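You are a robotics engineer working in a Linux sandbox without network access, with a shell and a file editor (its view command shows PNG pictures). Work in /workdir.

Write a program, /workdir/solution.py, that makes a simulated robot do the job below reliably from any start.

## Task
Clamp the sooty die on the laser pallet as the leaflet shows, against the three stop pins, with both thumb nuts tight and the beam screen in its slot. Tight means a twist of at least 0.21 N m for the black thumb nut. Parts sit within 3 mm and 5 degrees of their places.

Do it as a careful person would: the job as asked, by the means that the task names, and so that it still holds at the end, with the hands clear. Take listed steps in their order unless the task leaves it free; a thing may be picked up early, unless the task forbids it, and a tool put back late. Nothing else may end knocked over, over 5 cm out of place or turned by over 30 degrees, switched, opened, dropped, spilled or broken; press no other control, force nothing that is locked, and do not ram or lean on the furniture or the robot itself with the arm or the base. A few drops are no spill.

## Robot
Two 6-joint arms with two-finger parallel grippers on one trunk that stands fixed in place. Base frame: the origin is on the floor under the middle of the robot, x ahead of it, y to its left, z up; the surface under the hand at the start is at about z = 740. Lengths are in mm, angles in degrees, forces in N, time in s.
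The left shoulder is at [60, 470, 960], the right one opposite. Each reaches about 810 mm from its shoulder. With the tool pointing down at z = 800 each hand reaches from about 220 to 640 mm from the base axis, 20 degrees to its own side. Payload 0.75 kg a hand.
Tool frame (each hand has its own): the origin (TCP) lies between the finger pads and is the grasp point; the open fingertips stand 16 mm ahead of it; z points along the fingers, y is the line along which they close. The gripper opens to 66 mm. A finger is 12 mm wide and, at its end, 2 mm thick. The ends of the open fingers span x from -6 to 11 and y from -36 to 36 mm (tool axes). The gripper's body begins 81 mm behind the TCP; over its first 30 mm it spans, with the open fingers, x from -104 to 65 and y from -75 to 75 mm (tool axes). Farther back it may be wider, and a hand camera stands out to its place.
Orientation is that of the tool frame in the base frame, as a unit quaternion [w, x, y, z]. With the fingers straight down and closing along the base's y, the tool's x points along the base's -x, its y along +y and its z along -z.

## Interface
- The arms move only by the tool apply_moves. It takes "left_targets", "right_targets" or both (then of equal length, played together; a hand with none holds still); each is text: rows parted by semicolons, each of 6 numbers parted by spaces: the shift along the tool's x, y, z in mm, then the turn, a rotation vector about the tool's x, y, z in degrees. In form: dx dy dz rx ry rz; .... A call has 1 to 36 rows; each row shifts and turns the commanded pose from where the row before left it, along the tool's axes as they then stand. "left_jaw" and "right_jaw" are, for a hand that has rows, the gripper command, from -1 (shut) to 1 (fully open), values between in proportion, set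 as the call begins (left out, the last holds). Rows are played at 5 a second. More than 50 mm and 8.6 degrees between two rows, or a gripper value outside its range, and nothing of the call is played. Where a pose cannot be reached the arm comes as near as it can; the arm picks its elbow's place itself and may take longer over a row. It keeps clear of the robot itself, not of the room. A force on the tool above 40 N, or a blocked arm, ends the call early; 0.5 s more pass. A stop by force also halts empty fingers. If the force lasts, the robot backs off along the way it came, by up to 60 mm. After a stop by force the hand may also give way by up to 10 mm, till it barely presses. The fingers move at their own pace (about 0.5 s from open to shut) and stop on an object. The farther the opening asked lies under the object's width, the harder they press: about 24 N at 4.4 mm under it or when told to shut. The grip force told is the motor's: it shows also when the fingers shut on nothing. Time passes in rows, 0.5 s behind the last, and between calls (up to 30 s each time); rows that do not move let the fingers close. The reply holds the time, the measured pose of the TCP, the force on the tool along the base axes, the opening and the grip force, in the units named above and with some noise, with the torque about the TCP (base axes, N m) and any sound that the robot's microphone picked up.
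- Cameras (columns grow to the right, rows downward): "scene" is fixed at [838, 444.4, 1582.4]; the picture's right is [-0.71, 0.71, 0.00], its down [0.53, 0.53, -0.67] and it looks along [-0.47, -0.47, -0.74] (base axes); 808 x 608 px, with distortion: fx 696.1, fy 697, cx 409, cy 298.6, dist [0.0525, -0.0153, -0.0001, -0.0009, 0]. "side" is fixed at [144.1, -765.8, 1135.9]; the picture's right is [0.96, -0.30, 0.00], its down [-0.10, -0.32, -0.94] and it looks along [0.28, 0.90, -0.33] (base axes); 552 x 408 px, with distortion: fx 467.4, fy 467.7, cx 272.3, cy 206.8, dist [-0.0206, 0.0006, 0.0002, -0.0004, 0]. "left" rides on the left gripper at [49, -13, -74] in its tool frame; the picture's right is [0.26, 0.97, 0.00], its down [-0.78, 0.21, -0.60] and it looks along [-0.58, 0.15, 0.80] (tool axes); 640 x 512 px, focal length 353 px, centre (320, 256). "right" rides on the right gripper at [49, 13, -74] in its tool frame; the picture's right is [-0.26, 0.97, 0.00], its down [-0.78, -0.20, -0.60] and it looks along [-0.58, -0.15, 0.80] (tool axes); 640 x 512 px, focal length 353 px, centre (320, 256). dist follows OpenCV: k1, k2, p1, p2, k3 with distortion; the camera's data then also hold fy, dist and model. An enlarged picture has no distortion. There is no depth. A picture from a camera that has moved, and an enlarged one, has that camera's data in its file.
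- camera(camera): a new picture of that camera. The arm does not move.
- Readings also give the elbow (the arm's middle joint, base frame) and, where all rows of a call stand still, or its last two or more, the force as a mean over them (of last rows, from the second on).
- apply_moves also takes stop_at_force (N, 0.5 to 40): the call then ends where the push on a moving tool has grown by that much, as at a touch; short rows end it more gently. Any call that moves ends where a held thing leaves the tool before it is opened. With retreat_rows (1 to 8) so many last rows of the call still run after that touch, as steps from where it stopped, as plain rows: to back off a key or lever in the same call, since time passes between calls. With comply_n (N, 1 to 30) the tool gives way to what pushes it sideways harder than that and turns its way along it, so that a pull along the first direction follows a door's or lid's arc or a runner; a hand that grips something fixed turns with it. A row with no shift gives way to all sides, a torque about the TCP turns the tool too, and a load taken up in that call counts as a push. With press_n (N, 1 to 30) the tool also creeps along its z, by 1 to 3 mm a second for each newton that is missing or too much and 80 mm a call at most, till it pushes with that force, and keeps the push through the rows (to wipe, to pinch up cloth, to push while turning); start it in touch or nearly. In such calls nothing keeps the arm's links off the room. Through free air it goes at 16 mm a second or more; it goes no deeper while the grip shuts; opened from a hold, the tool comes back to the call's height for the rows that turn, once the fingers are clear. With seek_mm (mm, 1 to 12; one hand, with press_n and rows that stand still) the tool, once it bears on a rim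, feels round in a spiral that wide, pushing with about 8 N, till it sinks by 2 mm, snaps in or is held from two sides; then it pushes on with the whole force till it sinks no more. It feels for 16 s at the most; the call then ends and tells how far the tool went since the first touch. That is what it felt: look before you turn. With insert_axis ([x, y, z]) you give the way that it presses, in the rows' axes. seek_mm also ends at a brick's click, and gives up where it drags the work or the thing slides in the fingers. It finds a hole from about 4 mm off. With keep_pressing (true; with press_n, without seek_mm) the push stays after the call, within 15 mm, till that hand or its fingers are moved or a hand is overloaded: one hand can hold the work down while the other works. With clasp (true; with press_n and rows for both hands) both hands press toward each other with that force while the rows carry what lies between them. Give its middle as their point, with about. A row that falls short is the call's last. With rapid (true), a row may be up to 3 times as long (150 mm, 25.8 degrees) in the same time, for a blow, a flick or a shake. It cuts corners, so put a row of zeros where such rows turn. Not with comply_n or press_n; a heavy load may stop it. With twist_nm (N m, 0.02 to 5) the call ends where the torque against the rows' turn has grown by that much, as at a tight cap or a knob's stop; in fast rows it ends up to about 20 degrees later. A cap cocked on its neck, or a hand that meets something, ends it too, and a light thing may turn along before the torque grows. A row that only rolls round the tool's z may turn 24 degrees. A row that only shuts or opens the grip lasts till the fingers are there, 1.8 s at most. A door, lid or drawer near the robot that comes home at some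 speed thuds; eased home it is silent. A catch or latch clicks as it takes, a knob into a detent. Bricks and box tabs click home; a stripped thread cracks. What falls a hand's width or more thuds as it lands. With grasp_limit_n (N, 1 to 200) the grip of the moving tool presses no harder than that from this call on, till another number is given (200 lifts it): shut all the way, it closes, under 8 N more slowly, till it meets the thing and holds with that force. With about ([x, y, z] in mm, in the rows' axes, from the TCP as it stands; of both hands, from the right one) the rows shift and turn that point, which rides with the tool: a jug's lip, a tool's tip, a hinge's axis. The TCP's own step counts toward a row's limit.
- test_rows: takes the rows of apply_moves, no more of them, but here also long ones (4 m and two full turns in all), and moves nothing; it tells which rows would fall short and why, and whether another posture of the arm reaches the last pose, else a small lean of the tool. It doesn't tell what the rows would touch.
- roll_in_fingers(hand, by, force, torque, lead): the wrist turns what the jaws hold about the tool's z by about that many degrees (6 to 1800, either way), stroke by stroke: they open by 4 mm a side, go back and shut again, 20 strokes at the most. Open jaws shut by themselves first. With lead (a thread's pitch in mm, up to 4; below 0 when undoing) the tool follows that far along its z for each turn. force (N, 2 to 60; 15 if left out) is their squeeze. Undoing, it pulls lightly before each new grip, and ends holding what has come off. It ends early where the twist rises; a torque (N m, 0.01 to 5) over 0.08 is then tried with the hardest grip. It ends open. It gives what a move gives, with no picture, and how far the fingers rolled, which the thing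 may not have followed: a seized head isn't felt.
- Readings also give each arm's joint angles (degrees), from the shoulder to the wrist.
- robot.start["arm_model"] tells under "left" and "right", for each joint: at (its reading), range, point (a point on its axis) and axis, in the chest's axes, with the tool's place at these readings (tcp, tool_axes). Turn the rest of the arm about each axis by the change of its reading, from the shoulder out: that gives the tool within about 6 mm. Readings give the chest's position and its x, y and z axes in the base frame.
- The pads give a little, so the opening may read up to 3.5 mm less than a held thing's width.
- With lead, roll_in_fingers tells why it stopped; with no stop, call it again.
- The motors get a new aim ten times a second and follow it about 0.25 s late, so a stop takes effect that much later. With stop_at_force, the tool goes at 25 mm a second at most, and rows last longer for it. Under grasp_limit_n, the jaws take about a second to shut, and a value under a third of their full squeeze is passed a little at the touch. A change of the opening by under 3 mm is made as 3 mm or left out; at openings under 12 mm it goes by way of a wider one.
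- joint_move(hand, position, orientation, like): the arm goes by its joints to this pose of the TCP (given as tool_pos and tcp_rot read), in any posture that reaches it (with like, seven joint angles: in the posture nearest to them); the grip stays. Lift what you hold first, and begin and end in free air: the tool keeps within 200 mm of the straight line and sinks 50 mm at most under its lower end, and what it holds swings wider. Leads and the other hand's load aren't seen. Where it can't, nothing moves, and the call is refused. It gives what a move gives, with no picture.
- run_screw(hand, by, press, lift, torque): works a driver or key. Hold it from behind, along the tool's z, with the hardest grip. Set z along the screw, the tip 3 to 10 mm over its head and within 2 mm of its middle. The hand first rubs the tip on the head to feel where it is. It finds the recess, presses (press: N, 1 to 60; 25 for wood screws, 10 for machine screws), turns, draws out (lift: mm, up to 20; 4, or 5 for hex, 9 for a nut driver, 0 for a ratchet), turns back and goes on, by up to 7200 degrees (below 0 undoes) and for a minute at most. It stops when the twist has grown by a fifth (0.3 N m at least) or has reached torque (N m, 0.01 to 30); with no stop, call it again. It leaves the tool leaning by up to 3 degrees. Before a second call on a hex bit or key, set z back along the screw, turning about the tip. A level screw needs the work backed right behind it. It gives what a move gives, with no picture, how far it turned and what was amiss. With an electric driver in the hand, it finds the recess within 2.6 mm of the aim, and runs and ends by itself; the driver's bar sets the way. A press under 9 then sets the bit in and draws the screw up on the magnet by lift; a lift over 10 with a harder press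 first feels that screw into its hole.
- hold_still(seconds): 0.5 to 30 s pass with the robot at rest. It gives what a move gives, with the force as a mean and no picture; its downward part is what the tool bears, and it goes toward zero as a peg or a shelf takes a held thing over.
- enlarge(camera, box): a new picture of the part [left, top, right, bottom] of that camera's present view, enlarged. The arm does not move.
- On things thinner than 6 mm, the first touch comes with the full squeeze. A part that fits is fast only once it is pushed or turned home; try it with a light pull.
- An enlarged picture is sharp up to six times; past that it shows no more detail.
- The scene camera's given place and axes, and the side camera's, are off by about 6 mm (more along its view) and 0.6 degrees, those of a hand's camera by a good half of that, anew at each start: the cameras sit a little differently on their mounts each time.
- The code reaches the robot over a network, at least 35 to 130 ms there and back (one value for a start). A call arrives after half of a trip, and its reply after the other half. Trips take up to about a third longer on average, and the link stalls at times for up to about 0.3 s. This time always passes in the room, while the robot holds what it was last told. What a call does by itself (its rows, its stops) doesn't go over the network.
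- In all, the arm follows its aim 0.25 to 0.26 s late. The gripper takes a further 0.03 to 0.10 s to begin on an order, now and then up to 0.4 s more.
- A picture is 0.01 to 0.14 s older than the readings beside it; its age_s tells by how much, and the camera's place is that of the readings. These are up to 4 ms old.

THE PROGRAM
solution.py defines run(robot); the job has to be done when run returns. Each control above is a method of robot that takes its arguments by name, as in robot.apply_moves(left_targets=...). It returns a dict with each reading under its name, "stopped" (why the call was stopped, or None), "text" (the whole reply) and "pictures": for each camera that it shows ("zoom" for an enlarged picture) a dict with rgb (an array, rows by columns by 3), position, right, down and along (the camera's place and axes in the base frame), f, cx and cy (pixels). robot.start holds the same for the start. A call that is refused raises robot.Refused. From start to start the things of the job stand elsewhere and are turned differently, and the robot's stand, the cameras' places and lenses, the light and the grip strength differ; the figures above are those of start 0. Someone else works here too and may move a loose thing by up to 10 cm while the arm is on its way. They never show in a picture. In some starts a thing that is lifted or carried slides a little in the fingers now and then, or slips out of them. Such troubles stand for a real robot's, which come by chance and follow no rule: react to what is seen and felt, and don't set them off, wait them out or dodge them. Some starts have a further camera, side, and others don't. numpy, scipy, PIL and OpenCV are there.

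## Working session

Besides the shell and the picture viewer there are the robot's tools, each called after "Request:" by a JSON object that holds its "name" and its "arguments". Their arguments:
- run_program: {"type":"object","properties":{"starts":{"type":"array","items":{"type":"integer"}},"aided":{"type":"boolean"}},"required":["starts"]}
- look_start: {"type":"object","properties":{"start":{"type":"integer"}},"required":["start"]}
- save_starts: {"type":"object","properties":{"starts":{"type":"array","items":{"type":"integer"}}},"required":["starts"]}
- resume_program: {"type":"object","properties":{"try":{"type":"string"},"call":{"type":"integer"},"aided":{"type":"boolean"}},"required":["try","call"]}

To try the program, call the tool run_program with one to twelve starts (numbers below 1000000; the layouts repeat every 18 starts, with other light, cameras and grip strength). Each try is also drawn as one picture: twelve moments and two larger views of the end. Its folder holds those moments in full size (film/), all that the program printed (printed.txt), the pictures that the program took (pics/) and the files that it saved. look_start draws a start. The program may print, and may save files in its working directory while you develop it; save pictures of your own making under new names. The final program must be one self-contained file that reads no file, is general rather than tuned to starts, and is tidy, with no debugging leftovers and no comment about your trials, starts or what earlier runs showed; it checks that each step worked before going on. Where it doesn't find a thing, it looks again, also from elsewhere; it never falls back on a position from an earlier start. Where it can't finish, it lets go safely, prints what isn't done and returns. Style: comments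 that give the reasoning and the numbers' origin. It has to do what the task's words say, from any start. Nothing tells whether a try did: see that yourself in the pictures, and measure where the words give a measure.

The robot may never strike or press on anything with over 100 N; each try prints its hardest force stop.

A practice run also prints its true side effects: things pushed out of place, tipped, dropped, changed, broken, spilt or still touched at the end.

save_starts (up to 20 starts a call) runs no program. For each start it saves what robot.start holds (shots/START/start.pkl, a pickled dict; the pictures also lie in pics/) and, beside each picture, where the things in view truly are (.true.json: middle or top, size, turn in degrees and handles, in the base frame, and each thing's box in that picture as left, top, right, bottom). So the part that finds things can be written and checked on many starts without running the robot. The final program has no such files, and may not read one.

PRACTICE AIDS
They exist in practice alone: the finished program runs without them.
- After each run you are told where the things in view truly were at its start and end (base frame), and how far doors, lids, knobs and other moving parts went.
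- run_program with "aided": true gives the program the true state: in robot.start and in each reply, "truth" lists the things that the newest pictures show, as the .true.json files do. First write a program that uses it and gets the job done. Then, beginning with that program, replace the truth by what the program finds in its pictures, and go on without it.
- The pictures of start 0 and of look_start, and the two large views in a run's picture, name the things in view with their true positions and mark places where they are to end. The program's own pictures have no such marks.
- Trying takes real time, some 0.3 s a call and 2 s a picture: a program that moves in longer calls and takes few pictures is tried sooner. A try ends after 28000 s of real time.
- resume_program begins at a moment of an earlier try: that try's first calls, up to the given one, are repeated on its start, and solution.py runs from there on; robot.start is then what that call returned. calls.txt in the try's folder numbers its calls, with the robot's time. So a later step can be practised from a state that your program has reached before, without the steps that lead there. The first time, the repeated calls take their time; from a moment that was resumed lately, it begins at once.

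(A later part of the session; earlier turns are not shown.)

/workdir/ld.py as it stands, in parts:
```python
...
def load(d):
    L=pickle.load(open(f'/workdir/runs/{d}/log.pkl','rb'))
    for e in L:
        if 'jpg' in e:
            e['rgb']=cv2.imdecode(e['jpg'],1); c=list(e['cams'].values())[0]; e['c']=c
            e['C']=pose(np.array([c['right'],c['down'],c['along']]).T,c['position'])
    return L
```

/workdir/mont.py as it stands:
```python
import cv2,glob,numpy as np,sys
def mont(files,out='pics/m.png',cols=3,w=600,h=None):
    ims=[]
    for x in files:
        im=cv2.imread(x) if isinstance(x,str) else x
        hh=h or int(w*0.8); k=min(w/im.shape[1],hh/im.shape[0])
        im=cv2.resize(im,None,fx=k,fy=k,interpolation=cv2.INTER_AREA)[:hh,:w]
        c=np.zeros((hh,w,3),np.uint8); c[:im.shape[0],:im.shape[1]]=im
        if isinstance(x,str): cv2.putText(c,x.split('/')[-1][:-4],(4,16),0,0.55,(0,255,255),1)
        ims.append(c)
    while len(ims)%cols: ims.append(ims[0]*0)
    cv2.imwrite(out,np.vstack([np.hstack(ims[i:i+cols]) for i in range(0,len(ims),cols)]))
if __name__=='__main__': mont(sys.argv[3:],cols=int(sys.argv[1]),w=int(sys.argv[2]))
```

```bash
cd /workdir; cat exp/e5b.py; head -c 9000 all_truth.txt
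```

```text
def run(robot):
    L,R,things,P=begin(robot)
    a=R; calib(a)
    T=toward(things('sooty die')[0],90); G=lambda T:T@pose(down(0,22,0),(0,0,-3))@shift(-3,0,-14)
    H=pick(a,DIE,T,G,66); S=pose(rot_z(90),(0,0,25)); S1=shift(-1.5,-1.5)@S
    H=hover(a,DIE,H,S1,12); lower(a,H,S1,(0,0,-9),11,0,2); a.follow([a.q],learn=False); state(a,'rest')
    for d in (0,1.5,3,5,7):
        a.follow([a.joints_for(shift(d,d,0.3)@S@inv(H))],learn=False); note('slide',d,step_between(S,a.tool@H),a.force)
    H=in_hand(a,DIE,H,'pushed'); release(a,DIE,S,62); park(a)
    a=L; calib(a)
    for T,y,tilt,yaw in zip(things('heel post'),(-100,100),(25,12),(-90,-70)):
        azp=heading(T[:3,3]+P-a.shoulder); G=lambda T:pose(down(azp,tilt,azp),T[:3,3]+[0,0,4])@shift(-3,0,-10)
        H=pick(a,POST,T,G,38); S=pose(down(yaw,tilt,yaw))@H; S=pose(shortest_turn(S[:3,2],UP)@S[:3,:3],(0,y,14.5))
        H=hover(a,POST,H,S,12); S=pose(shortest_turn((a.tool@H)[:3,2],UP)@(a.tool@H)[:3,:3],S[:3,3]); lower(a,H,S,(0,0,-26.5),12,0); release(a,POST,S,30)
    park(a); a=R
    st=sorted(things('strap clamp'),key=lambda T:T[1,3])
    T=toward(st[0],-90); G=lambda T:T@pose(down(180,15,180),(10,0,-3))@shift(-3,0,-14)
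    H=pick(a,STRAP,T,G,44); S=pose(rot_z(-90),(0,-72.3,40)); H=hover(a,STRAP,H,S,30); lower(a,H,S,(STUD_HOLE,0,-6),29.5,0); release(a,STRAP,S,36); park(a)
    a=L; T=toward(st[1],-90); G=lambda T:T@pose(down(0,15,0),(10,0,-3))@shift(-3,0,-14)
    a=R; G=lambda T:T@pose(down(90+90,0,0),(10,0,-3))@shift(-3,0,-14)
    note('reach',a.joints_for(G(T)))
    H=pick(a,STRAP,T,G,44); S=pose(rot_z(90),(-100,0,-14)); swing(a,shift(z=80)@S@inv(H)); a.glide([shift(z=5)@S@inv(H)],pace=10); lower(a,H,S,(0,0,-6),2,0,1); T=release(a,STRAP,S,40); PLACED.pop(); park(a)
    a=L; G=lambda T:T@pose(down(180,10,180),(10,0,-2))@shift(-3,0,-14)
    H=pick(a,STRAP,T,G,44); S=pose(rot_z(90),(0,72.3,40)); H=hover(a,STRAP,H,S,30); lower(a,H,S,(STUD_HOLE,0,-6),29.5,0); release(a,STRAP,S,36); park(a)
    a=R; T=toward(things('beam screen')[0],90); G=lambda T:T@pose(down(0,35,0),(-35,0,18))@shift(-3,0,-10)
    H=pick(a,SCREEN,T,G,26); S=pose(rot_z(90),(52,0,35)); H=hover(a,SCREEN,H,S,45); lower(a,H,S,(0,0,-35),0,-20,1); release(a,SCREEN,a.tool@H,20); park(a)
START 0 ['scene', 'right', 'left', 'side'] [ 838.   444.4 1582.4] [328.5, 133.0, 1018.8] [317.5, -156.7, 1072.7]
    beam screen [472, -198, 787] -90.0 0 [752.0, 822.0]
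    black thumb nut [274, 183, 759] -128.0 0 [752.0, 767.0]
    black thumb nut [325, 90, 759] -14.0 0 [752.0, 767.0]
    cream kit board [382, 30, 754] -90.0 0 [740.0, 768.0]
    heel post [390, 359, 767] 8.0 0 [740.0, 793.0]
    heel post [427, 237, 779] -55.0 0 [752.0, 805.0]
    laser pallet [424, 30, 794] -90.0 0 [752.0, 835.0]
    rest bar [355, 389, 750] 165.0 0 [740.0, 761.0]
    rest bar [454, 337, 762] -117.0 0 [752.0, 773.0]
    sooty die [399, -154, 761] 73.0 0 [752.0, 770.0]
    stop pin [424, 274, 771] -54.0 0 [752.0, 790.0]
    stop pin [462, 203, 771] -90.0 0 [752.0, 790.0]
    stop pin [491, 292, 771] -36.0 0 [752.0, 790.0]
    strap clamp [310, -198, 766] -90.0 0 [760.0, 772.0]
    strap clamp [310, -65, 766] -90.0 0 [760.0, 772.0]
START 1 ['scene', 'right', 'left', 'side'] [-187.  -372.8 1343.4] [344.3, 237.5, 1020.8] [283.1, -63.7, 1061.9]
    beam screen [522, -148, 787] -90.0 0 [752.0, 822.0]
    black thumb nut [337, 108, 759] 51.0 0 [752.0, 767.0]
    black thumb nut [399, 234, 759] -154.0 0 [752.0, 767.0]
    cream kit board [432, 80, 754] -90.0 0 [740.0, 768.0]
    heel post [423, 357, 779] 89.0 0 [752.0, 805.0]
    heel post [497, 452, 767] 1.0 0 [740.0, 793.0]
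    laser pallet [474, 80, 794] -90.0 0 [752.0, 835.0]
    pallet leaflet [710, 108, 873] -92.0 0 [740.0, 1005.0]
    rest bar [372, 378, 762] -118.0 0 [752.0, 773.0]
    rest bar [426, 309, 762] 175.0 0 [752.0, 773.0]
    sooty die [446, -100, 761] 149.0 0 [752.0, 770.0]
    stop pin [461, 268, 771] -35.0 0 [752.0, 790.0]
    stop pin [483, 396, 771] -93.0 0 [752.0, 790.0]
    stop pin [552, 440, 759] 62.0 0 [740.0, 778.0]
    strap clamp [360, -148, 766] -90.0 0 [760.0, 772.0]
    strap clamp [360, -15, 766] -90.0 0 [760.0, 772.0]
START 2 ['scene', 'right', 'left', 'side'] [ 209.6  661.2 1467.7] [342.2, 91.2, 1033.7] [317.2, -158.0, 1076.6]
    beam screen [522, -248, 787] -90.0 0 [752.0, 822.0]
    black thumb nut [316, 115, 759] 59.0 0 [752.0, 767.0]
    black thumb nut [319, 4, 759] -96.0 0 [752.0, 767.0]
    cream kit board [432, -20, 754] -90.0 0 [740.0, 768.0]
    heel post [453, 316, 767] -160.0 0 [740.0, 793.0]
    heel post [547, 357, 767] -130.0 0 [740.0, 793.0]
    laser pallet [474, -20, 794] -90.0 0 [752.0, 835.0]
    rest bar [355, 327, 746] 9.0 90 [740.0, 752.0]
    rest bar [426, 192, 762] 158.0 0 [752.0, 773.0]
    sooty die [439, -269, 761] 20.0 0 [752.0, 770.0]
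    stop pin [503, 345, 759] 63.0 0 [740.0, 778.0]
    stop pin [531, 133, 771] 6.0 0 [752.0, 790.0]
    stop pin [555, 249, 759] 136.0 0 [740.0, 778.0]
    strap clamp [360, -248, 766] -90.0 0 [760.0, 772.0]
    strap clamp [360, -115, 766] -90.0 0 [760.0, 772.0]
START 3 ['scene', 'right', 'left', 'side'] [  30.1 -263.6 1606.4] [354.0, 223.3, 1063.0] [348.6, -61.3, 994.6]
    beam screen [472, -148, 787] -90.0 0 [752.0, 822.0]
    black thumb nut [271, 218, 759] -18.0 0 [752.0, 767.0]
    black thumb nut [313, 136, 759] 113.0 0 [752.0, 767.0]
    cream kit board [382, 80, 754] -90.0 0 [740.0, 768.0]
    heel post [421, 458, 767] 159.0 0 [740.0, 793.0]
    heel post [454, 291, 779] -37.0 0 [752.0, 805.0]
    laser pallet [424, 80, 794] -90.0 0 [752.0, 835.0]
    pallet leaflet [694, -20, 873] -99.0 0 [740.0, 1005.0]
    rest bar [368, 456, 750] 142.0 0 [740.0, 761.0]
    rest bar [370, 337, 762] -13.0 0 [752.0, 773.0]
    sooty die [394, -148, 761] -90.0 0 [752.0, 770.0]
    stop pin [442, 348, 771] 109.0 0 [752.0, 790.0]
    stop pin [462, 253, 771] -90.0 0 [752.0, 790.0]
    stop pin [481, 463, 759] 59.0 0 [740.0, 778.0]
    strap clamp [310, -148, 766] -90.0 0 [760.0, 772.0]
    strap clamp [310, -15, 766] -90.0 0 [760.0, 772.0]
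START 4 ['scene', 'right', 'left', 'side'] [ 289.1 -633.  1354. ] [354.8, 222.5, 1028.9] [275.0, -91.9, 1066.5]
    beam screen [522, -148, 787] -90.0 0 [752.0, 822.0]
    black thumb nut [346, 228, 759] -122.0 0 [752.0, 767.0]
    black thumb nut [371, 161, 759] -132.0 0 [752.0, 767.0]
    cream kit board [432, 80, 754] -90.0 0 [740.0, 768.0]
    heel post [505, 463, 767] -28.0 0 [740.0, 793.0]
    heel post [548, 446, 767] 66.0 0 [740.0, 793.0]
    laser pallet [474, 80, 794] -90.0 0 [752.0, 835.0]
    rest bar [388, 308, 762] -80.0 0 [752.0, 773.0]
    rest bar [408, 356, 762] 38.0 0 [752.0, 773.0]
    sooty die [444, -148, 761] -90.0 0 [752.0, 770.0]
    stop pin [478, 380, 771] 61.0 0 [752.0, 790.0]
    stop pin [546, 253, 771] -46.0 0 [752.0, 790.0]
    stop pin [581, 343, 748] -93.0 90 [737.0, 759.0]
    strap clamp [360, -148, 766] -90.0 0 [760.0, 772.0]
    strap clamp [360, -15, 766] -90.0 0 [760.0, 772.0]
START 5 ['scene', 'right', 'left', 'side'] [ 769.6 -500.1 1380.1] [450.8, 290.5, 1008.7] [347.3, -64.4, 966.8]
    beam screen [472, -148, 787] -90.0 0 [752.0, 822.0]
    black thumb nut [277, 194, 759] 42.0 0 [752.0, 767.0]
    black thumb nut [329, 116, 759] 25.0 0 [752.0, 767.0]
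    cream kit board [382, 80, 754] -90.0 0 [740.0, 768.0]
    heel post [378, 431, 767] -103.0 0 [740.0, 793.0]
    heel post [440, 377, 779] -172.0 0 [752.0, 805.0]
    laser pallet [424, 80, 794] -90.0 0 [752.0, 835.0]
    pallet leaflet [672, -31, 873] -81.0 0 [740.0, 1005.0]
    rest bar [469, 427, 750] -26.0 0 [740.0, 761.0]
    rest bar [521, 335, 750] 145.0 0 [740.0, 761.0]
    sooty die [394, -148, 761] -90.0 0 [752.0, 770.0]
    stop pin [412, 391, 771] 115.0 0 [752.0, 790.0]
    stop pin [431, 329, 771] 105.0 0 [752.0, 790.0]
    stop pin [479, 248, 771] 59.0 0 [752.0, 790.0]
    strap clamp [310, -148, 766] -90.0 0 [760.0, 772.0]
    strap clamp [310, -15, 766] -90.0 0 [760.0, 772.0]
START 6 ['scene', 'right', 'left', 'side'] [ 815.3 -295.1 1556. ] [327.5, 135.2, 1029.1] [340.7, -97.1, 1003.2]
    beam screen [522, -148, 787] -90.0 0 [752.0, 822.0]
    black thumb nut [330, 90, 759] -15.0 0 [752.0, 767.0]
    black thumb nut [368, 196, 759] 135.0 0 [752.0, 767.0]
    cream kit board [432, 80, 754] -90.0 0 [740.0, 768.0]
    heel post [445, 426, 767] 31.0 0 [740.0, 793.0]
    heel post [503, 446, 767] -107.0 0 [740.0, 793.0]
    laser pallet [474, 80, 794] -90.0 0 [752.0, 835.0]
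    pallet leaflet [703, 137, 873] -86.0 0 [740.0, 1005.0]
    rest bar [413, 346, 762] -11.0 0 [752.0, 773.0]
    rest bar [470, 376, 762] -11.0 0 [752.0, 773.0]
    sooty die [475, -213, 761] 82.0 0 [752.0, 770.0]
    stop pin [512, 253, 771] -90.0 0 [752.0, 790.0]
    stop pin [546, 331, 771] -168.0 0 [752.0, 790.0]
    stop pin [547, 381, 771] 70.0 0 [752.0, 790.0]
    strap clamp [360, -148, 766] -90.0 0 [760.0, 772.0]
    strap clamp [360, -15, 766] -90.0 0 [760.0, 772.0]
START 7 ['scene', 'right', 'left', 'side'] [ 170.6  882.9 1787.8] [332.6, 122.6, 1042.5] [268.8, -108.6, 1077.6]
    beam screen [522, -198, 787] -90.0 0 [752.0, 822.0]
    black thumb nut [281, 80, 747] 73.0 180 [740.0, 755.0]
    black thumb nut [376, 137, 759] -101.0 0 [752.0, 767.0]
    cream kit board [432, 30, 754] -90.0 0 [740.0, 768.0]
    heel post [379, 298, 779] 0.0 0 [752.0, 805.0]
    heel post [481, 258, 779] 75.0 0 [752.0, 805.0]
    laser pallet [474, 30, 794] -90.0 0 [752.0, 835.0]
    rest bar [416, 251, 762] -173.0 0 [752.0, 773.0]
    rest bar [443, 382, 750] 180.0 0 [740.0, 761.0]
    sooty die [444, -198, 761] -90.0 0 [752.0, 770.0]
    stop pin [504, 363, 759] -100.0 0 [740.0, 778.0]
    stop pin [526, 207, 771] -118.0 0 [752.0, 790.0]
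    stop pin [544, 408, 759] 21.0 0 [740.0, 778.0]
    strap clamp [360, -198, 766] -90.0 0 [760.0, 772.0]
    strap clamp [360, -65, 766] -90.0 0 [760.0, 772.0]
START 8 ['scene', 'right', 'left', 'side'] [-211.8  647.  1411.1] [458.1, 303.8, 991.0] [351.8, -37.3, 992.5]
    beam screen [472, -98, 787] -90.0 0 [752.0, 822.0]
    black thumb nut [270, 210, 759] 123.0 0 [752.0, 767.0]
    black thumb nut [292, 117, 759] -32.0 0 [752.0, 767.0]
    cream kit board [382, 130, 754] -90.0 0 [740.0, 768.0]
    heel post [319, 369, 779] 121.0 0 [752.0, 805.0]
    heel post [365, 341, 779] -90.0 0 [752.0, 805.0]
    laser pallet [424, 130, 794] -90.0 0 [752.0, 835.0]
    pallet leaflet [660, 27, 873] -88.0 0 [740.0, 1005.0]
    rest bar [360, 459, 759] 162.0 27 [739.0, 779.0]
    rest bar [434, 325, 762] 3.0 0 [752.0, 773.0]
    sooty die [394, -98, 761] -90.0 0 [752.0, 770.0]
    stop pin [462, 303, 771] -90.0 0 [752.0, 790.0]
    stop pin [486, 436, 771] 122.0 0 [752.0, 790.0]
    stop pin [521, 453, 759] -17.0 0 [740.0, 778.0]
    strap clamp [310, -98, 766] -90.0 0 [760.0, 772.0]
    strap clamp [310, 35, 766] -90.0 0 [760.0, 772.0]
START 9 ['scene', 'right', 'left', 'side'] [ 851.  -262.6 1542.7] [339.2, 102.6, 1043.0] [355.0, -221.6, 1073.0]
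    beam screen [472, -198, 787] -90.0 0 [752.0, 822.0]
    black thumb nut [325, 29, 759] -136.0 0 [752.0, 767.0]
    black thumb nut [332, 149, 759] -77.0 0 [752.0, 767.0]
    cream kit board [382, 30, 754] -90.0 0 [740.0, 768.0]
    heel
```

View /workdir/start0/pics/000_scene.png

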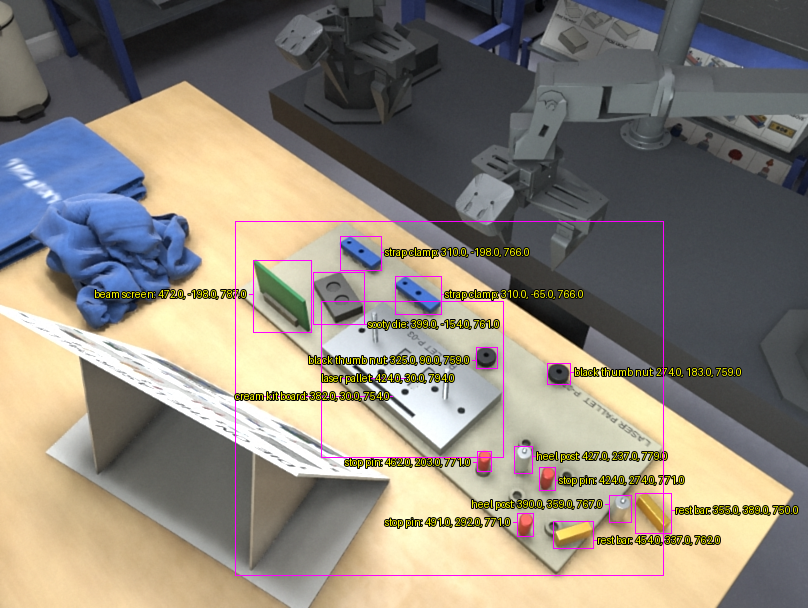

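View /workdir/start0/pics/000_left.png

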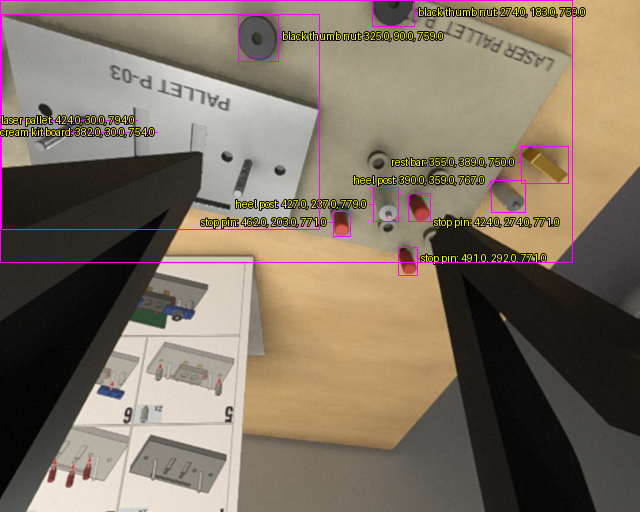

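```bash
cd /workdir; tail -c +8800 all_truth.txt | grep -v "cream kit" ; cat ld.py dv2.py
```

```text
0 [752.0, 822.0]
    black thumb nut [325, 29, 759] -136.0 0 [752.0, 767.0]
    black thumb nut [332, 149, 759] -77.0 0 [752.0, 767.0]
    heel post [349, 278, 779] -76.0 0 [752.0, 805.0]
    heel post [394, 314, 779] 29.0 0 [752.0, 805.0]
    laser pallet [424, 30, 794] -90.0 0 [752.0, 835.0]
    pallet leaflet [659, 43, 873] -79.0 0 [740.0, 1005.0]
    rest bar [371, 397, 750] -55.0 0 [740.0, 761.0]
    rest bar [429, 403, 750] 145.0 0 [740.0, 761.0]
    sooty die [392, -274, 761] -88.0 0 [752.0, 770.0]
    stop pin [448, 349, 771] -75.0 0 [752.0, 790.0]
    stop pin [462, 203, 771] -90.0 0 [752.0, 790.0]
    stop pin [495, 263, 771] 134.0 0 [752.0, 790.0]
    strap clamp [310, -198, 766] -90.0 0 [760.0, 772.0]
    strap clamp [310, -65, 766] -90.0 0 [760.0, 772.0]
START 10 ['scene', 'right', 'left', 'side'] [ 260.5  843.9 1338.8] [324.0, 143.0, 1013.1] [338.0, -104.4, 1022.9]
    beam screen [522, -148, 787] -90.0 0 [752.0, 822.0]
    black thumb nut [325, 235, 759] 109.0 0 [752.0, 767.0]
    black thumb nut [360, 95, 759] -90.0 0 [752.0, 767.0]
    heel post [363, 283, 779] -157.0 0 [752.0, 805.0]
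    heel post [531, 459, 767] -46.0 0 [740.0, 793.0]
    laser pallet [474, 80, 794] -90.0 0 [752.0, 835.0]
    rest bar [388, 392, 762] 0.0 0 [752.0, 773.0]
    rest bar [466, 376, 762] -167.0 0 [752.0, 773.0]
    sooty die [418, -100, 761] 90.0 0 [752.0, 770.0]
    stop pin [500, 331, 771] -147.0 0 [752.0, 790.0]
    stop pin [562, 357, 759] 13.0 0 [740.0, 778.0]
    stop pin [582, 257, 748] -91.0 90 [737.0, 759.0]
    strap clamp [360, -148, 766] -90.0 0 [760.0, 772.0]
    strap clamp [360, -15, 766] -90.0 0 [760.0, 772.0]
START 11 ['scene', 'right', 'left', 'side'] [ 853.4  190.8 1628. ] [342.1, 92.0, 1004.1] [391.8, -251.1, 1012.5]
   ?? {'name': 'blue t-shirt', 'centre': [643.0, -471.0, 786.0], 'corners': [[526.0, -517.0, 750.0], [729.0, -559.0, 808.0], [745.0, -376.0, 755.0], [548.0, -391.0, 745.0]], 'top_z': 881.0, 'own_corners': [[686.0, -373.0, 742.0], [667.0, -405.0, 741.0], [603.0, -374.0, 771.0], [617.0, -375.0, 744.0]], 'lies_open': 0.12, 'neck': [622.0, -530.0, 819.0], 'box': [-8, 322, 102, 498]}
   ?? {'name': 'blue t-shirt', 'centre': [643.0, -471.0, 786.0], 'corners': [[526.0, -517.0, 750.0], [729.0, -559.0, 808.0], [745.0, -376.0, 755.0], [548.0, -391.0, 745.0]], 'top_z': 881.0, 'own_corners': [[686.0, -373.0, 742.0], [667.0, -405.0, 741.0], [603.0, -374.0, 771.0], [617.0, -375.0, 744.0]], 'lies_open': 0.12, 'neck': [622.0, -530.0, 819.0], 'box': [108, 237, 293, 418]}
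   ?? {'name': 'blue t-shirt', 'centre': [643.0, -471.0, 786.0], 'corners': [[526.0, -517.0, 750.0], [729.0, -559.0, 808.0], [745.0, -376.0, 755.0], [548.0, -391.0, 745.0]], 'top_z': 881.0, 'own_corners': [[686.0, -373.0, 742.0], [667.0, -405.0, 741.0], [603.0, -374.0, 771.0], [617.0, -375.0, 744.0]], 'lies_open': 0.12, 'neck': [622.0, -530.0, 819.0]}
   ?? {'name': 'blue t-shirt', 'centre': [643.0, -471.0, 786.0], 'corners': [[526.0, -517.0, 750.0], [729.0, -559.0, 808.0], [745.0, -376.0, 755.0], [548.0, -391.0, 745.0]], 'top_z': 881.0, 'own_corners': [[686.0, -373.0, 742.0], [667.0, -405.0, 741.0], [603.0, -374.0, 771.0], [617.0, -375.0, 744.0]], 'lies_open': 0.12, 'neck': [622.0, -530.0, 819.0], 'box': [497, 353, 555, 417]}
    beam screen [522, -198, 787] -90.0 0 [752.0, 822.0]
    black thumb nut [298, 128, 753] -95.0 90 [734.0, 773.0]
    black thumb nut [301, -16, 753] -93.0 90 [734.0, 773.0]
    heel post [365, 271, 779] 81.0 0 [752.0, 805.0]
    heel post [421, 357, 767] -61.0 0 [740.0, 793.0]
    laser pallet [474, 30, 794] -90.0 0 [752.0, 835.0]
    rest bar [364, 387, 750] 64.0 0 [740.0, 761.0]
    rest bar [372, 300, 762] -90.0 0 [752.0, 773.0]
    sooty die [435, -274, 761] 92.0 0 [752.0, 770.0]
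    stop pin [485, 282, 771] 77.0 0 [752.0, 790.0]
    stop pin [563, 321, 759] -42.0 0 [740.0, 778.0]
    stop pin [574, 217, 748] -90.0 90 [738.0, 757.0]
    strap clamp [360, -198, 766] -90.0 0 [760.0, 772.0]
    strap clamp [360, -65, 766] -90.0 0 [760.0, 772.0]
START 12 ['scene', 'right', 'left', 'side'] [ 236.2 -393.9 1612.9] [329.2, 130.9, 1031.3] [268.3, -110.2, 1062.4]
    beam screen [572, -198, 787] -90.0 0 [752.0, 822.0]
    black thumb nut [367, 26, 759] -173.0 0 [752.0, 767.0]
    black thumb nut [410, 115, 759] -90.0 0 [752.0, 767.0]
    heel post [478, 334, 779] 132.0 0 [752.0, 805.0]
    heel post [605, 350, 767] -29.0 0 [740.0, 793.0]
    laser pallet [524, 30, 794] -90.0 0 [752.0, 835.0]
    rest bar [436, 364, 758] -27.0 22 [739.0, 776.0]
    rest bar [514, 239, 762] 174.0 0 [752.0, 773.0]
    sooty die [496, -249, 761] 146.0 0 [752.0, 770.0]
    stop pin [512, 175, 771] -69.0 0 [752.0, 790.0]
    stop pin [562, 315, 771] -90.0 0 [752.0, 790.0]
    stop pin [639, 259, 748] 86.0 90 [738.0, 757.0]
    strap clamp [410, -198, 766] -90.0 0 [760.0, 772.0]
    strap clamp [410, -65, 766] -90.0 0 [760.0, 772.0]
START 13 ['scene', 'right', 'left', 'side'] [ 875.6  845.7 1770.6] [372.0, 190.7, 1019.2] [335.4, -114.2, 1006.4]
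    beam screen [472, -148, 787] -90.0 0 [752.0, 822.0]
    black thumb nut [275, 101, 759] -177.0 0 [752.0, 767.0]
    black thumb nut [312, 206, 759] -86.0 0 [752.0, 767.0]
    heel post [487, 421, 767] 177.0 0 [740.0, 793.0]
    heel post [538, 293, 749] 96.0 90 [738.0, 759.0]
    laser pallet [424, 80, 794] -90.0 0 [752.0, 835.0]
    pallet leaflet [706, 27, 873] -75.0 0 [740.0, 1005.0]
    rest bar [358, 373, 762] -5.0 0 [752.0, 773.0]
    rest bar [414, 350, 762] 21.0 0 [752.0, 773.0]
    sooty die [394, -148, 761] -90.0 0 [752.0, 770.0]
    stop pin [432, 251, 771] 23.0 0 [752.0, 790.0]
    stop pin [447, 292, 771] -44.0 0 [752.0, 790.0]
    stop pin [493, 375, 771] 9.0 0 [752.0, 790.0]
    strap clamp [310, -148, 766] -90.0 0 [760.0, 772.0]
    strap clamp [310, -15, 766] -90.0 0 [760.0, 772.0]
START 14 ['scene', 'right', 'left', 'side'] [ 651.9 -355.1 1484.8] [384.8, 326.4, 992.0] [353.3, -11.8, 965.7]
    beam screen [472, -98, 787] -90.0 0 [752.0, 822.0]
    black thumb nut [282, 176, 759] 140.0 0 [752.0, 767.0]
    black thumb nut [359, 286, 759] -87.0 0 [752.0, 767.0]
    heel post [357, 496, 767] -50.0 0 [740.0, 793.0]
    heel post [496, 488, 767] 44.0 0 [740.0, 793.0]
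    laser pallet [424, 130, 794] -90.0 0 [752.0, 835.0]
    pallet leaflet [706, 150, 873] -96.0 0 [740.0, 1005.0]
    rest bar [368, 353, 762] -179.0 0 [752.0, 773.0]
    rest bar [379, 409, 762] 3.0 0 [752.0, 773.0]
    sooty die [394, -98, 761] -90.0 0 [752.0, 770.0]
    stop pin [420, 371, 771] 33.0 0 [752.0, 790.0]
    stop pin [438, 508, 759] 126.0 0 [740.0, 778.0]
    stop pin [452, 316, 771] -169.0 0 [752.0, 790.0]
    strap clamp [310, -98, 766] -90.0 0 [760.0, 772.0]
    strap clamp [310, 35, 766] -90.0 0 [760.0, 772.0]
START 15 ['scene', 'right', 'left', 'side'] [  21.3  973.4 1689.2] [262.4, 124.5, 1093.7] [392.8, -142.0, 968.0]
    beam screen [572, -148, 787] -90.0 0 [752.0, 822.0]
    black thumb nut [393, 97, 759] -171.0 0 [752.0, 767.0]
    black thumb nut [410, 219, 759] 109.0 0 [752.0, 767.0]
    heel post [589, 429, 767] 158.0 0 [740.0, 793.0]
    heel post [616, 343, 767] -129.0 0 [740.0, 793.0]
    laser pallet [524, 80, 794] -90.0 0 [752.0, 835.0]
    rest bar [465, 416, 750] 82.0 0 [740.0, 761.0]
    rest bar [487, 353, 762] 118.0 0 [752.0, 773.0]
    sooty die [476, -136, 761] 102.0 0 [752.0, 770.0]
    stop pin [545, 459, 759] -116.0 0 [740.0, 778.0]
    stop pin [562, 253, 771] -90.0 0 [752.0, 790.0]
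    stop pin [621, 391, 759] 106.0 0 [740.0, 778.0]
    strap clamp [410, -148, 766] -90.0 0 [760.0, 772.0]
    strap clamp [410, -15, 766] -90.0 0 [760.0, 772.0]
START 16 ['scene', 'right', 'left', 'side'] [ 850.3  625.6 1422.7] [409.0, 265.9, 1000.0] [341.0, -94.3, 1035.7]
    beam screen [522, -148, 787] -90.0 0 [752.0, 822.0]
    black thumb nut [365, 200, 759] 82.0 0 [752.0, 767.0]
    black thumb nut [367, 119, 759] 22.0 0 [752.0, 767.0]
    heel post [433, 456, 767] -87.0 0 [740.0, 793.0]
    heel post [498, 295, 779] -19.0 0 [752.0, 805.0]
    laser pallet [474, 80, 794] -90.0 0 [752.0, 835.0]
    pallet leaflet [743, 113, 873] -102.0 0 [740.0, 1005.0]
    rest bar [400, 428, 750] -128.0 180 [740.0, 761.0]
    rest bar [550, 439, 750] -112.0 0 [740.0, 761.0]
    sooty die [444, -148, 761] -90.0 0 [752.0, 770.0]
    stop pin [460, 302, 771] 178.0 0 [752.0, 790.0]
    stop pin [480, 367, 771] -169.0 0 [752.0, 790.0]
    stop pin [529, 245, 771] -157.0 0 [752.0, 790.0]
    strap clamp [360, -148, 766] -90.0 0 [760.0, 772.0]
    strap clamp [360, -15, 766] -90.0 0 [760.0, 772.0]
START 17 ['scene', 'right', 'left', 'side'] [ 115.5 -733.  1375.8] [344.8, 78.6, 966.7] [347.7, -292.1, 1039.1]
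    beam screen [472, -298, 787] -90.0 0 [752.0, 822.0]
    black thumb nut [301, -66, 759] -163.0 0 [752.0, 767.0]
    black thumb nut [307, 63, 759] -111.0 0 [752.0, 767.0]
    heel post [417, 244, 779] -174.0 0 [752.0, 805.0]
    heel post [437, 207, 779] 12.0 0 [752.0, 805.0]
    laser pallet [424, -70, 794] -90.0 0 [752.0, 835.0]
    pallet leaflet [651, -157, 873] -88.0 0 [740.0, 1005.0]
    rest bar [357, 217, 762] 156.0 0 [752.0, 773.0]
    rest bar [502, 300, 750] -25.0 0 [740.0, 761.0]
    sooty die [414, -253, 761] 119.0 0 [752.0, 770.0]
    stop pin [476, 79, 771] -76.0 0 [752.0, 790.0]
    stop pin [493, 147, 771] -177.0 0 [752.0, 790.0]
    stop pin [535, 244, 748] -89.0 90 [737.0, 759.0]
    strap clamp [310, -298, 766] -90.0 0 [760.0, 772.0]
    strap clamp [310, -165, 766] -90.0 0 [760.0, 772.0]
exec(open('/workdir/exp/base.py').read())
from mont import mont
np.set_printoptions(precision=2,suppress=True,linewidth=200)
def load(d):
    L=pickle.load(open(f'/workdir/runs/{d}/log.pkl','rb'))
    for e in L:
        if 'jpg' in e:
            e['rgb']=cv2.imdecode(e['jpg'],1); c=list(e['cams'].values())[0]; e['c']=c
            e['C']=pose(np.array([c['right'],c['down'],c['along']]).T,c['position'])
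    return L
def mkview(e):
    p=dict(e['c']); p['rgb']=e['rgb']; return View(p)
def draw(view,items,others=(),k=1,im=None):
    if im is None: im=cv2.resize(view.rgb[:,:,::-1],None,fx=k,fy=k,interpolation=cv2.INTER_CUBIC).copy()
    for sh,T in items:
        pts,n=visible_edges(view,sh,T,others)
        if not len(pts): continue
        px=view.project(pts); o,_=edge_peaks(view,px,n,3); good=np.abs(o).min(1)<1
        for u,g in zip(px,good): cv2.circle(im,tuple(np.rint((u+.5)*k-.5).astype(int).tolist()),1 if k>1 else 0,(0,255,0) if g else (255,0,255),-1)
    return im
def bundle(factory,params,free,obs,iters=3,doubt=(3,3,3,2,2,2),reaches=(4,2,2),prior=1.0,R=3,gate=1.5):
    """obs: list of [views, T, others]; refines params and poses"""
    params=dict(params)
    for it in range(iters):
        sh=factory(**params); shs=[factory(**{**params,k:params[k]+0.02}) for k in free]
        H=np.eye(len(free))/prior**2; g=np.zeros(len(free)); rs=[]
        for o in obs:
            views,T,others=o[:3]; dbt=o[3] if len(o)>3 else doubt
            f=fit_edges(views,sh,T,dbt,others,reaches=reaches); o[1]=T=f.pose; A=[];B=[];r=[]
            for v in views:
                pts,n=visible_edges(v,sh,T,others)
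                if len(pts)<5: continue
                px=v.project(pts); off,st=edge_peaks(v,px,n,R); k=np.abs(off).argmin(1); off=off[np.arange(len(k)),k]; ok=np.abs(off)<gate
                pts,n,px,off=pts[ok],n[ok],px[ok],off[ok]
                if len(pts)<5: continue
                eye=apply(inv(T),v.camera[:3,3]); loc=apply(inv(T),pts); cols=[]
                for s2 in shs:
                    p2,_=s2.outline(eye); dd,j=cKDTree(p2).query(loc); cols.append(((v.project(apply(T,p2[j]))-px)*n).sum(1)/0.02*(dd<0.06))
                A.append(np.einsum('ni,nij->nj',n,pixel_jacobian(v,pts,T))); B.append(np.array(cols).T); r.append(off)
            if not A: continue
            A,B,r=np.vstack(A),np.vstack(B),np.concatenate(r); w=1/np.sqrt(1+(r/(gate/4))**2)/np.sqrt(8)/.5; rs.append(r)
            A,B,r=A*w[:,None],B*w[:,None],r*w; Hi=np.linalg.inv(A.T@A+np.diag(np.array(dbt,float)**-2))
            H+=B.T@B-B.T@A@Hi@A.T@B; g+=B.T@r-B.T@A@Hi@A.T@r
        d=np.linalg.solve(H,g)
        for k,x in zip(free,d): params[k]+=x
        r=np.concatenate(rs)
    print('rms %.3f n %d'%(r.std(),len(r)),{k:round(float(params[k]),2) for k in free})
    print('sd',np.sqrt(np.diag(np.linalg.inv(H))).round(2))
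    return params
MN={'left':pose(rot_vec([-31.06,-24.0,72.35]),[49,-13,-74]),'right':pose(rot_vec([-25.72,-33.28,100.83]),[49,13,-74])}
import json
def pview(path):
    c=json.load(open(path+'.json')); c['rgb']=cv2.imread(path+'.png')[:,:,::-1].copy(); return View(c)
```

```bash
cd /workdir; ls shots/0/pics; python - <<'E'
import json
t=json.load(open('shots/12/pics/000_scene.true.json'))
t=t if isinstance(t,list) else t['things']
for x in t: print(x)
E
python mont.py 4 480 shots/{2,4,8,11,12,13,15,17}/pics/000_left.png
```

```text
000_left.json
000_left.png
000_left.true.json
000_right.json
000_right.png
000_right.true.json
000_scene.json
000_scene.png
000_scene.true.json
000_side.json
000_side.png
000_side.true.json
{'name': 'stop pin', 'centre': [562.0, 315.0, 771.0], 'size': [16.0, 16.0, 38.0], 'yaw': -90.0, 'tilt': 0, 'foot_top_z': [752.0, 790.0], 'box': [302, 175, 312, 189]}
{'name': 'stop pin', 'centre': [639.0, 259.0, 748.0], 'size': [16.0, 16.0, 38.0], 'yaw': 86.0, 'tilt': 90, 'foot_top_z': [738.0, 757.0], 'box': [349, 184, 368, 197]}
{'name': 'stop pin', 'centre': [512.0, 175.0, 771.0], 'size': [16.0, 16.0, 38.0], 'yaw': -69.0, 'tilt': 0, 'foot_top_z': [752.0, 790.0], 'box': [323, 234, 333, 246]}
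{'name': 'sooty die', 'centre': [496.0, -249.0, 761.0], 'size': [84.0, 48.0, 18.0], 'yaw': 146.0, 'tilt': 0, 'foot_top_z': [752.0, 770.0], 'box': [448, 411, 508, 450]}
{'name': 'rest bar', 'centre': [514.0, 239.0, 762.0], 'size': [12.0, 44.0, 21.0], 'yaw': 174.0, 'tilt': 0, 'foot_top_z': [752.0, 773.0], 'box': [301, 211, 318, 233]}
{'name': 'heel post', 'centre': [605.0, 350.0, 767.0], 'size': [18.0, 18.0, 53.0], 'yaw': -29.0, 'tilt': 0, 'foot_top_z': [740.0, 793.0], 'box': [310, 155, 322, 176]}
{'name': 'strap clamp', 'centre': [410.0, -65.0, 766.0], 'size': [78.0, 24.0, 12.0], 'yaw': -90.0, 'tilt': 0, 'foot_top_z': [760.0, 772.0], 'box': [340, 351, 381, 397]}
{'name': 'rest bar', 'centre': [436.0, 364.0, 758.0], 'size': [12.0, 44.0, 21.0], 'yaw': -27.0, 'tilt': 22, 'foot_top_z': [739.0, 776.0], 'box': [233, 193, 245, 215]}
{'name': 'heel post', 'centre': [478.0, 334.0, 779.0], 'size': [18.0, 18.0, 53.0], 'yaw': 132.0, 'tilt': 0, 'foot_top_z': [752.0, 805.0], 'box': [256, 185, 270, 207]}
{'name': 'strap clamp', 'centre': [410.0, -198.0, 766.0], 'size': [78.0, 24.0, 12.0], 'yaw': -90.0, 'tilt': 0, 'foot_top_z': [760.0, 772.0], 'box': [390, 412, 435, 464]}
{'name': 'beam screen', 'centre': [572.0, -198.0, 787.0], 'size': [120.0, 6.0, 70.0], 'yaw': -90.0, 'tilt': 0, 'foot_top_z': [752.0, 822.0], 'box': [465, 332, 526, 408]}
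{'name': 'black thumb nut', 'centre': [410.0, 115.0, 759.0], 'size': [29.0, 29.0, 15.0], 'yaw': -90.0, 'tilt': 0, 'foot_top_z': [752.0, 767.0], 'box': [289, 290, 308, 308]}
{'name': 'black thumb nut', 'centre': [367.0, 26.0, 759.0], 'size': [29.0, 29.0, 15.0], 'yaw': -173.0, 'tilt': 0, 'foot_top_z': [752.0, 767.0], 'box': [297, 339, 316, 359]}
{'name': 'cream kit board', 'centre': [482.0, 30.0, 754.0], 'size': [640.0, 235.0, 28.0], 'yaw': -90.0, 'tilt': 0, 'foot_top_z': [740.0, 768.0], 'box': [212, 172, 543, 512]}
{'name': 'laser pallet', 'centre': [524.0, 30.0, 794.0], 'size': [240.0, 125.0, 83.0], 'yaw': -90.0, 'tilt': 0, 'foot_top_z': [752.0, 835.0], 'box': [326, 231, 454, 369]}
```

View /workdir/pics/m.png

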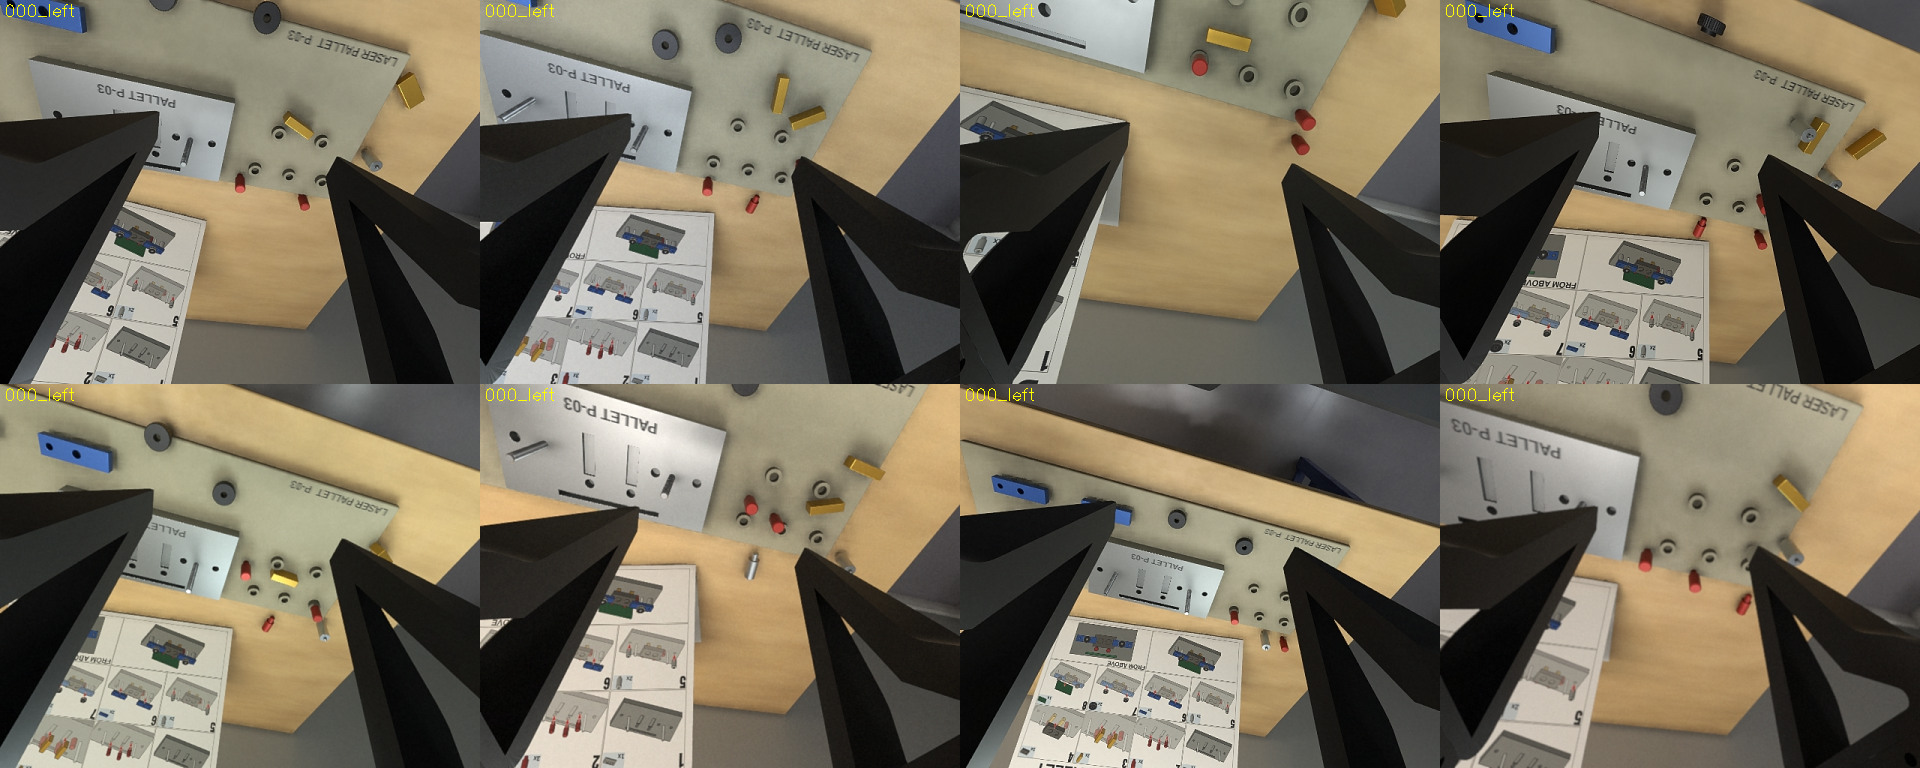

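```bash
cd /workdir; head -30 runs/005_start11/printed.txt | cut -c1-170; tail -3 runs/005_start11/printed.txt | cut -c1-150; tail -2 runs/005_start11/calls.txt | cut -c1-200; tail -2 runs/012_start0/printed.txt | cut -c1-150;  tail -2 runs/012_start0/calls.txt | cut -c1-200; ls runs/012_start0 | head -40; ls runs/012_start0/film
```

```text
wall 170.9863724708557
wall 389.8285708427429
-2 is not a number from 0 to 408
-2 is not a number from 0 to 408
-2 is not a number from 0 to 408
wall 522.4270315170288
-2 is not a number from 0 to 408
-2 is not a number from 0 to 408
wall 522.4270315170288
272 341.5 s apply_moves
273 347.3 s apply_moves
  1368 nut end 0.55 275 [ -0.71 -69.37  54.48] [ 0.01 -0.01  1.  ] tool [ -1.86 -67.03  70.47] F [  5.8  -10.03  -1.4 ] T [0.15 0.1  0.03]
  1368 snap 26 end
815 1322.8 s apply_moves
816 1326.9 s apply_moves
calls.txt
film
film.png
pics
printed.txt
s001_before.jpg
s002_lifted.jpg
s003_hover.jpg
s004_hover.jpg
s005_down.jpg
s006_open.jpg
s007_stroke.jpg
s008_stroke.jpg
s009_stroke.jpg
s010_stroke.jpg
s011_end.jpg
s012_before.jpg
s013_lifted.jpg
s014_hover.jpg
s015_hover.jpg
s016_down.jpg
s017_open.jpg
s018_stroke.jpg
s019_stroke.jpg
s020_stroke.jpg
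s021_stroke.jpg
s022_stroke.jpg
s023_stroke.jpg
s024_stroke.jpg
s025_stroke.jpg
s026_end.jpg
solution.py
00_698s.png
01_701s.png
02_740s.png
03_822s.png
04_872s.png
05_923s.png
06_973s.png
07_1026s.png
08_1083s.png
09_1206s.png
10_1270s.png
11_1327s.png
```

```bash
cd /workdir; ls runs/012_start0/pics | head -30; for s in 0 5 7 8 11 12 13; do tail -1 runs/005_start$s/printed.txt 2>/dev/null; tail -1 runs/005_start$s/calls.txt 2>/dev/null; done; python mont.py 3 640 runs/012_start0/film/11_1327s.png $(ls runs/012_start0/pics/*left.png | head -5)
```

```text
573_scene.json
573_scene.png
580_zoom.json
580_zoom.png
582_left.json
582_left.png
584_left.json
584_left.png
586_left.json
586_left.png
588_left.json
588_left.png
592_left.json
592_left.png
593_zoom.json
593_zoom.png
601_zoom.json
601_zoom.png
604_left.json
604_left.png
605_zoom.json
605_zoom.png
618_zoom.json
618_zoom.png
621_zoom.json
621_zoom.png
629_zoom.json
629_zoom.png
646_zoom.json
646_zoom.png
Refused: the rows must be a list of 1 to 36 entries
36 47.6 s camera
wall 512.9448783397675
274 358.2 s enlarge
TypeError: unsupported operand type(s) for -: 'NoneType' and 'float'
108 163.9 s apply_moves
wall 522.4270315170288
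273 347.3 s apply_moves
wall 520.1392149925232
274 377.3 s enlarge
Refused: the rows must be a list of 1 to 36 entries
74 106.7 s camera
```

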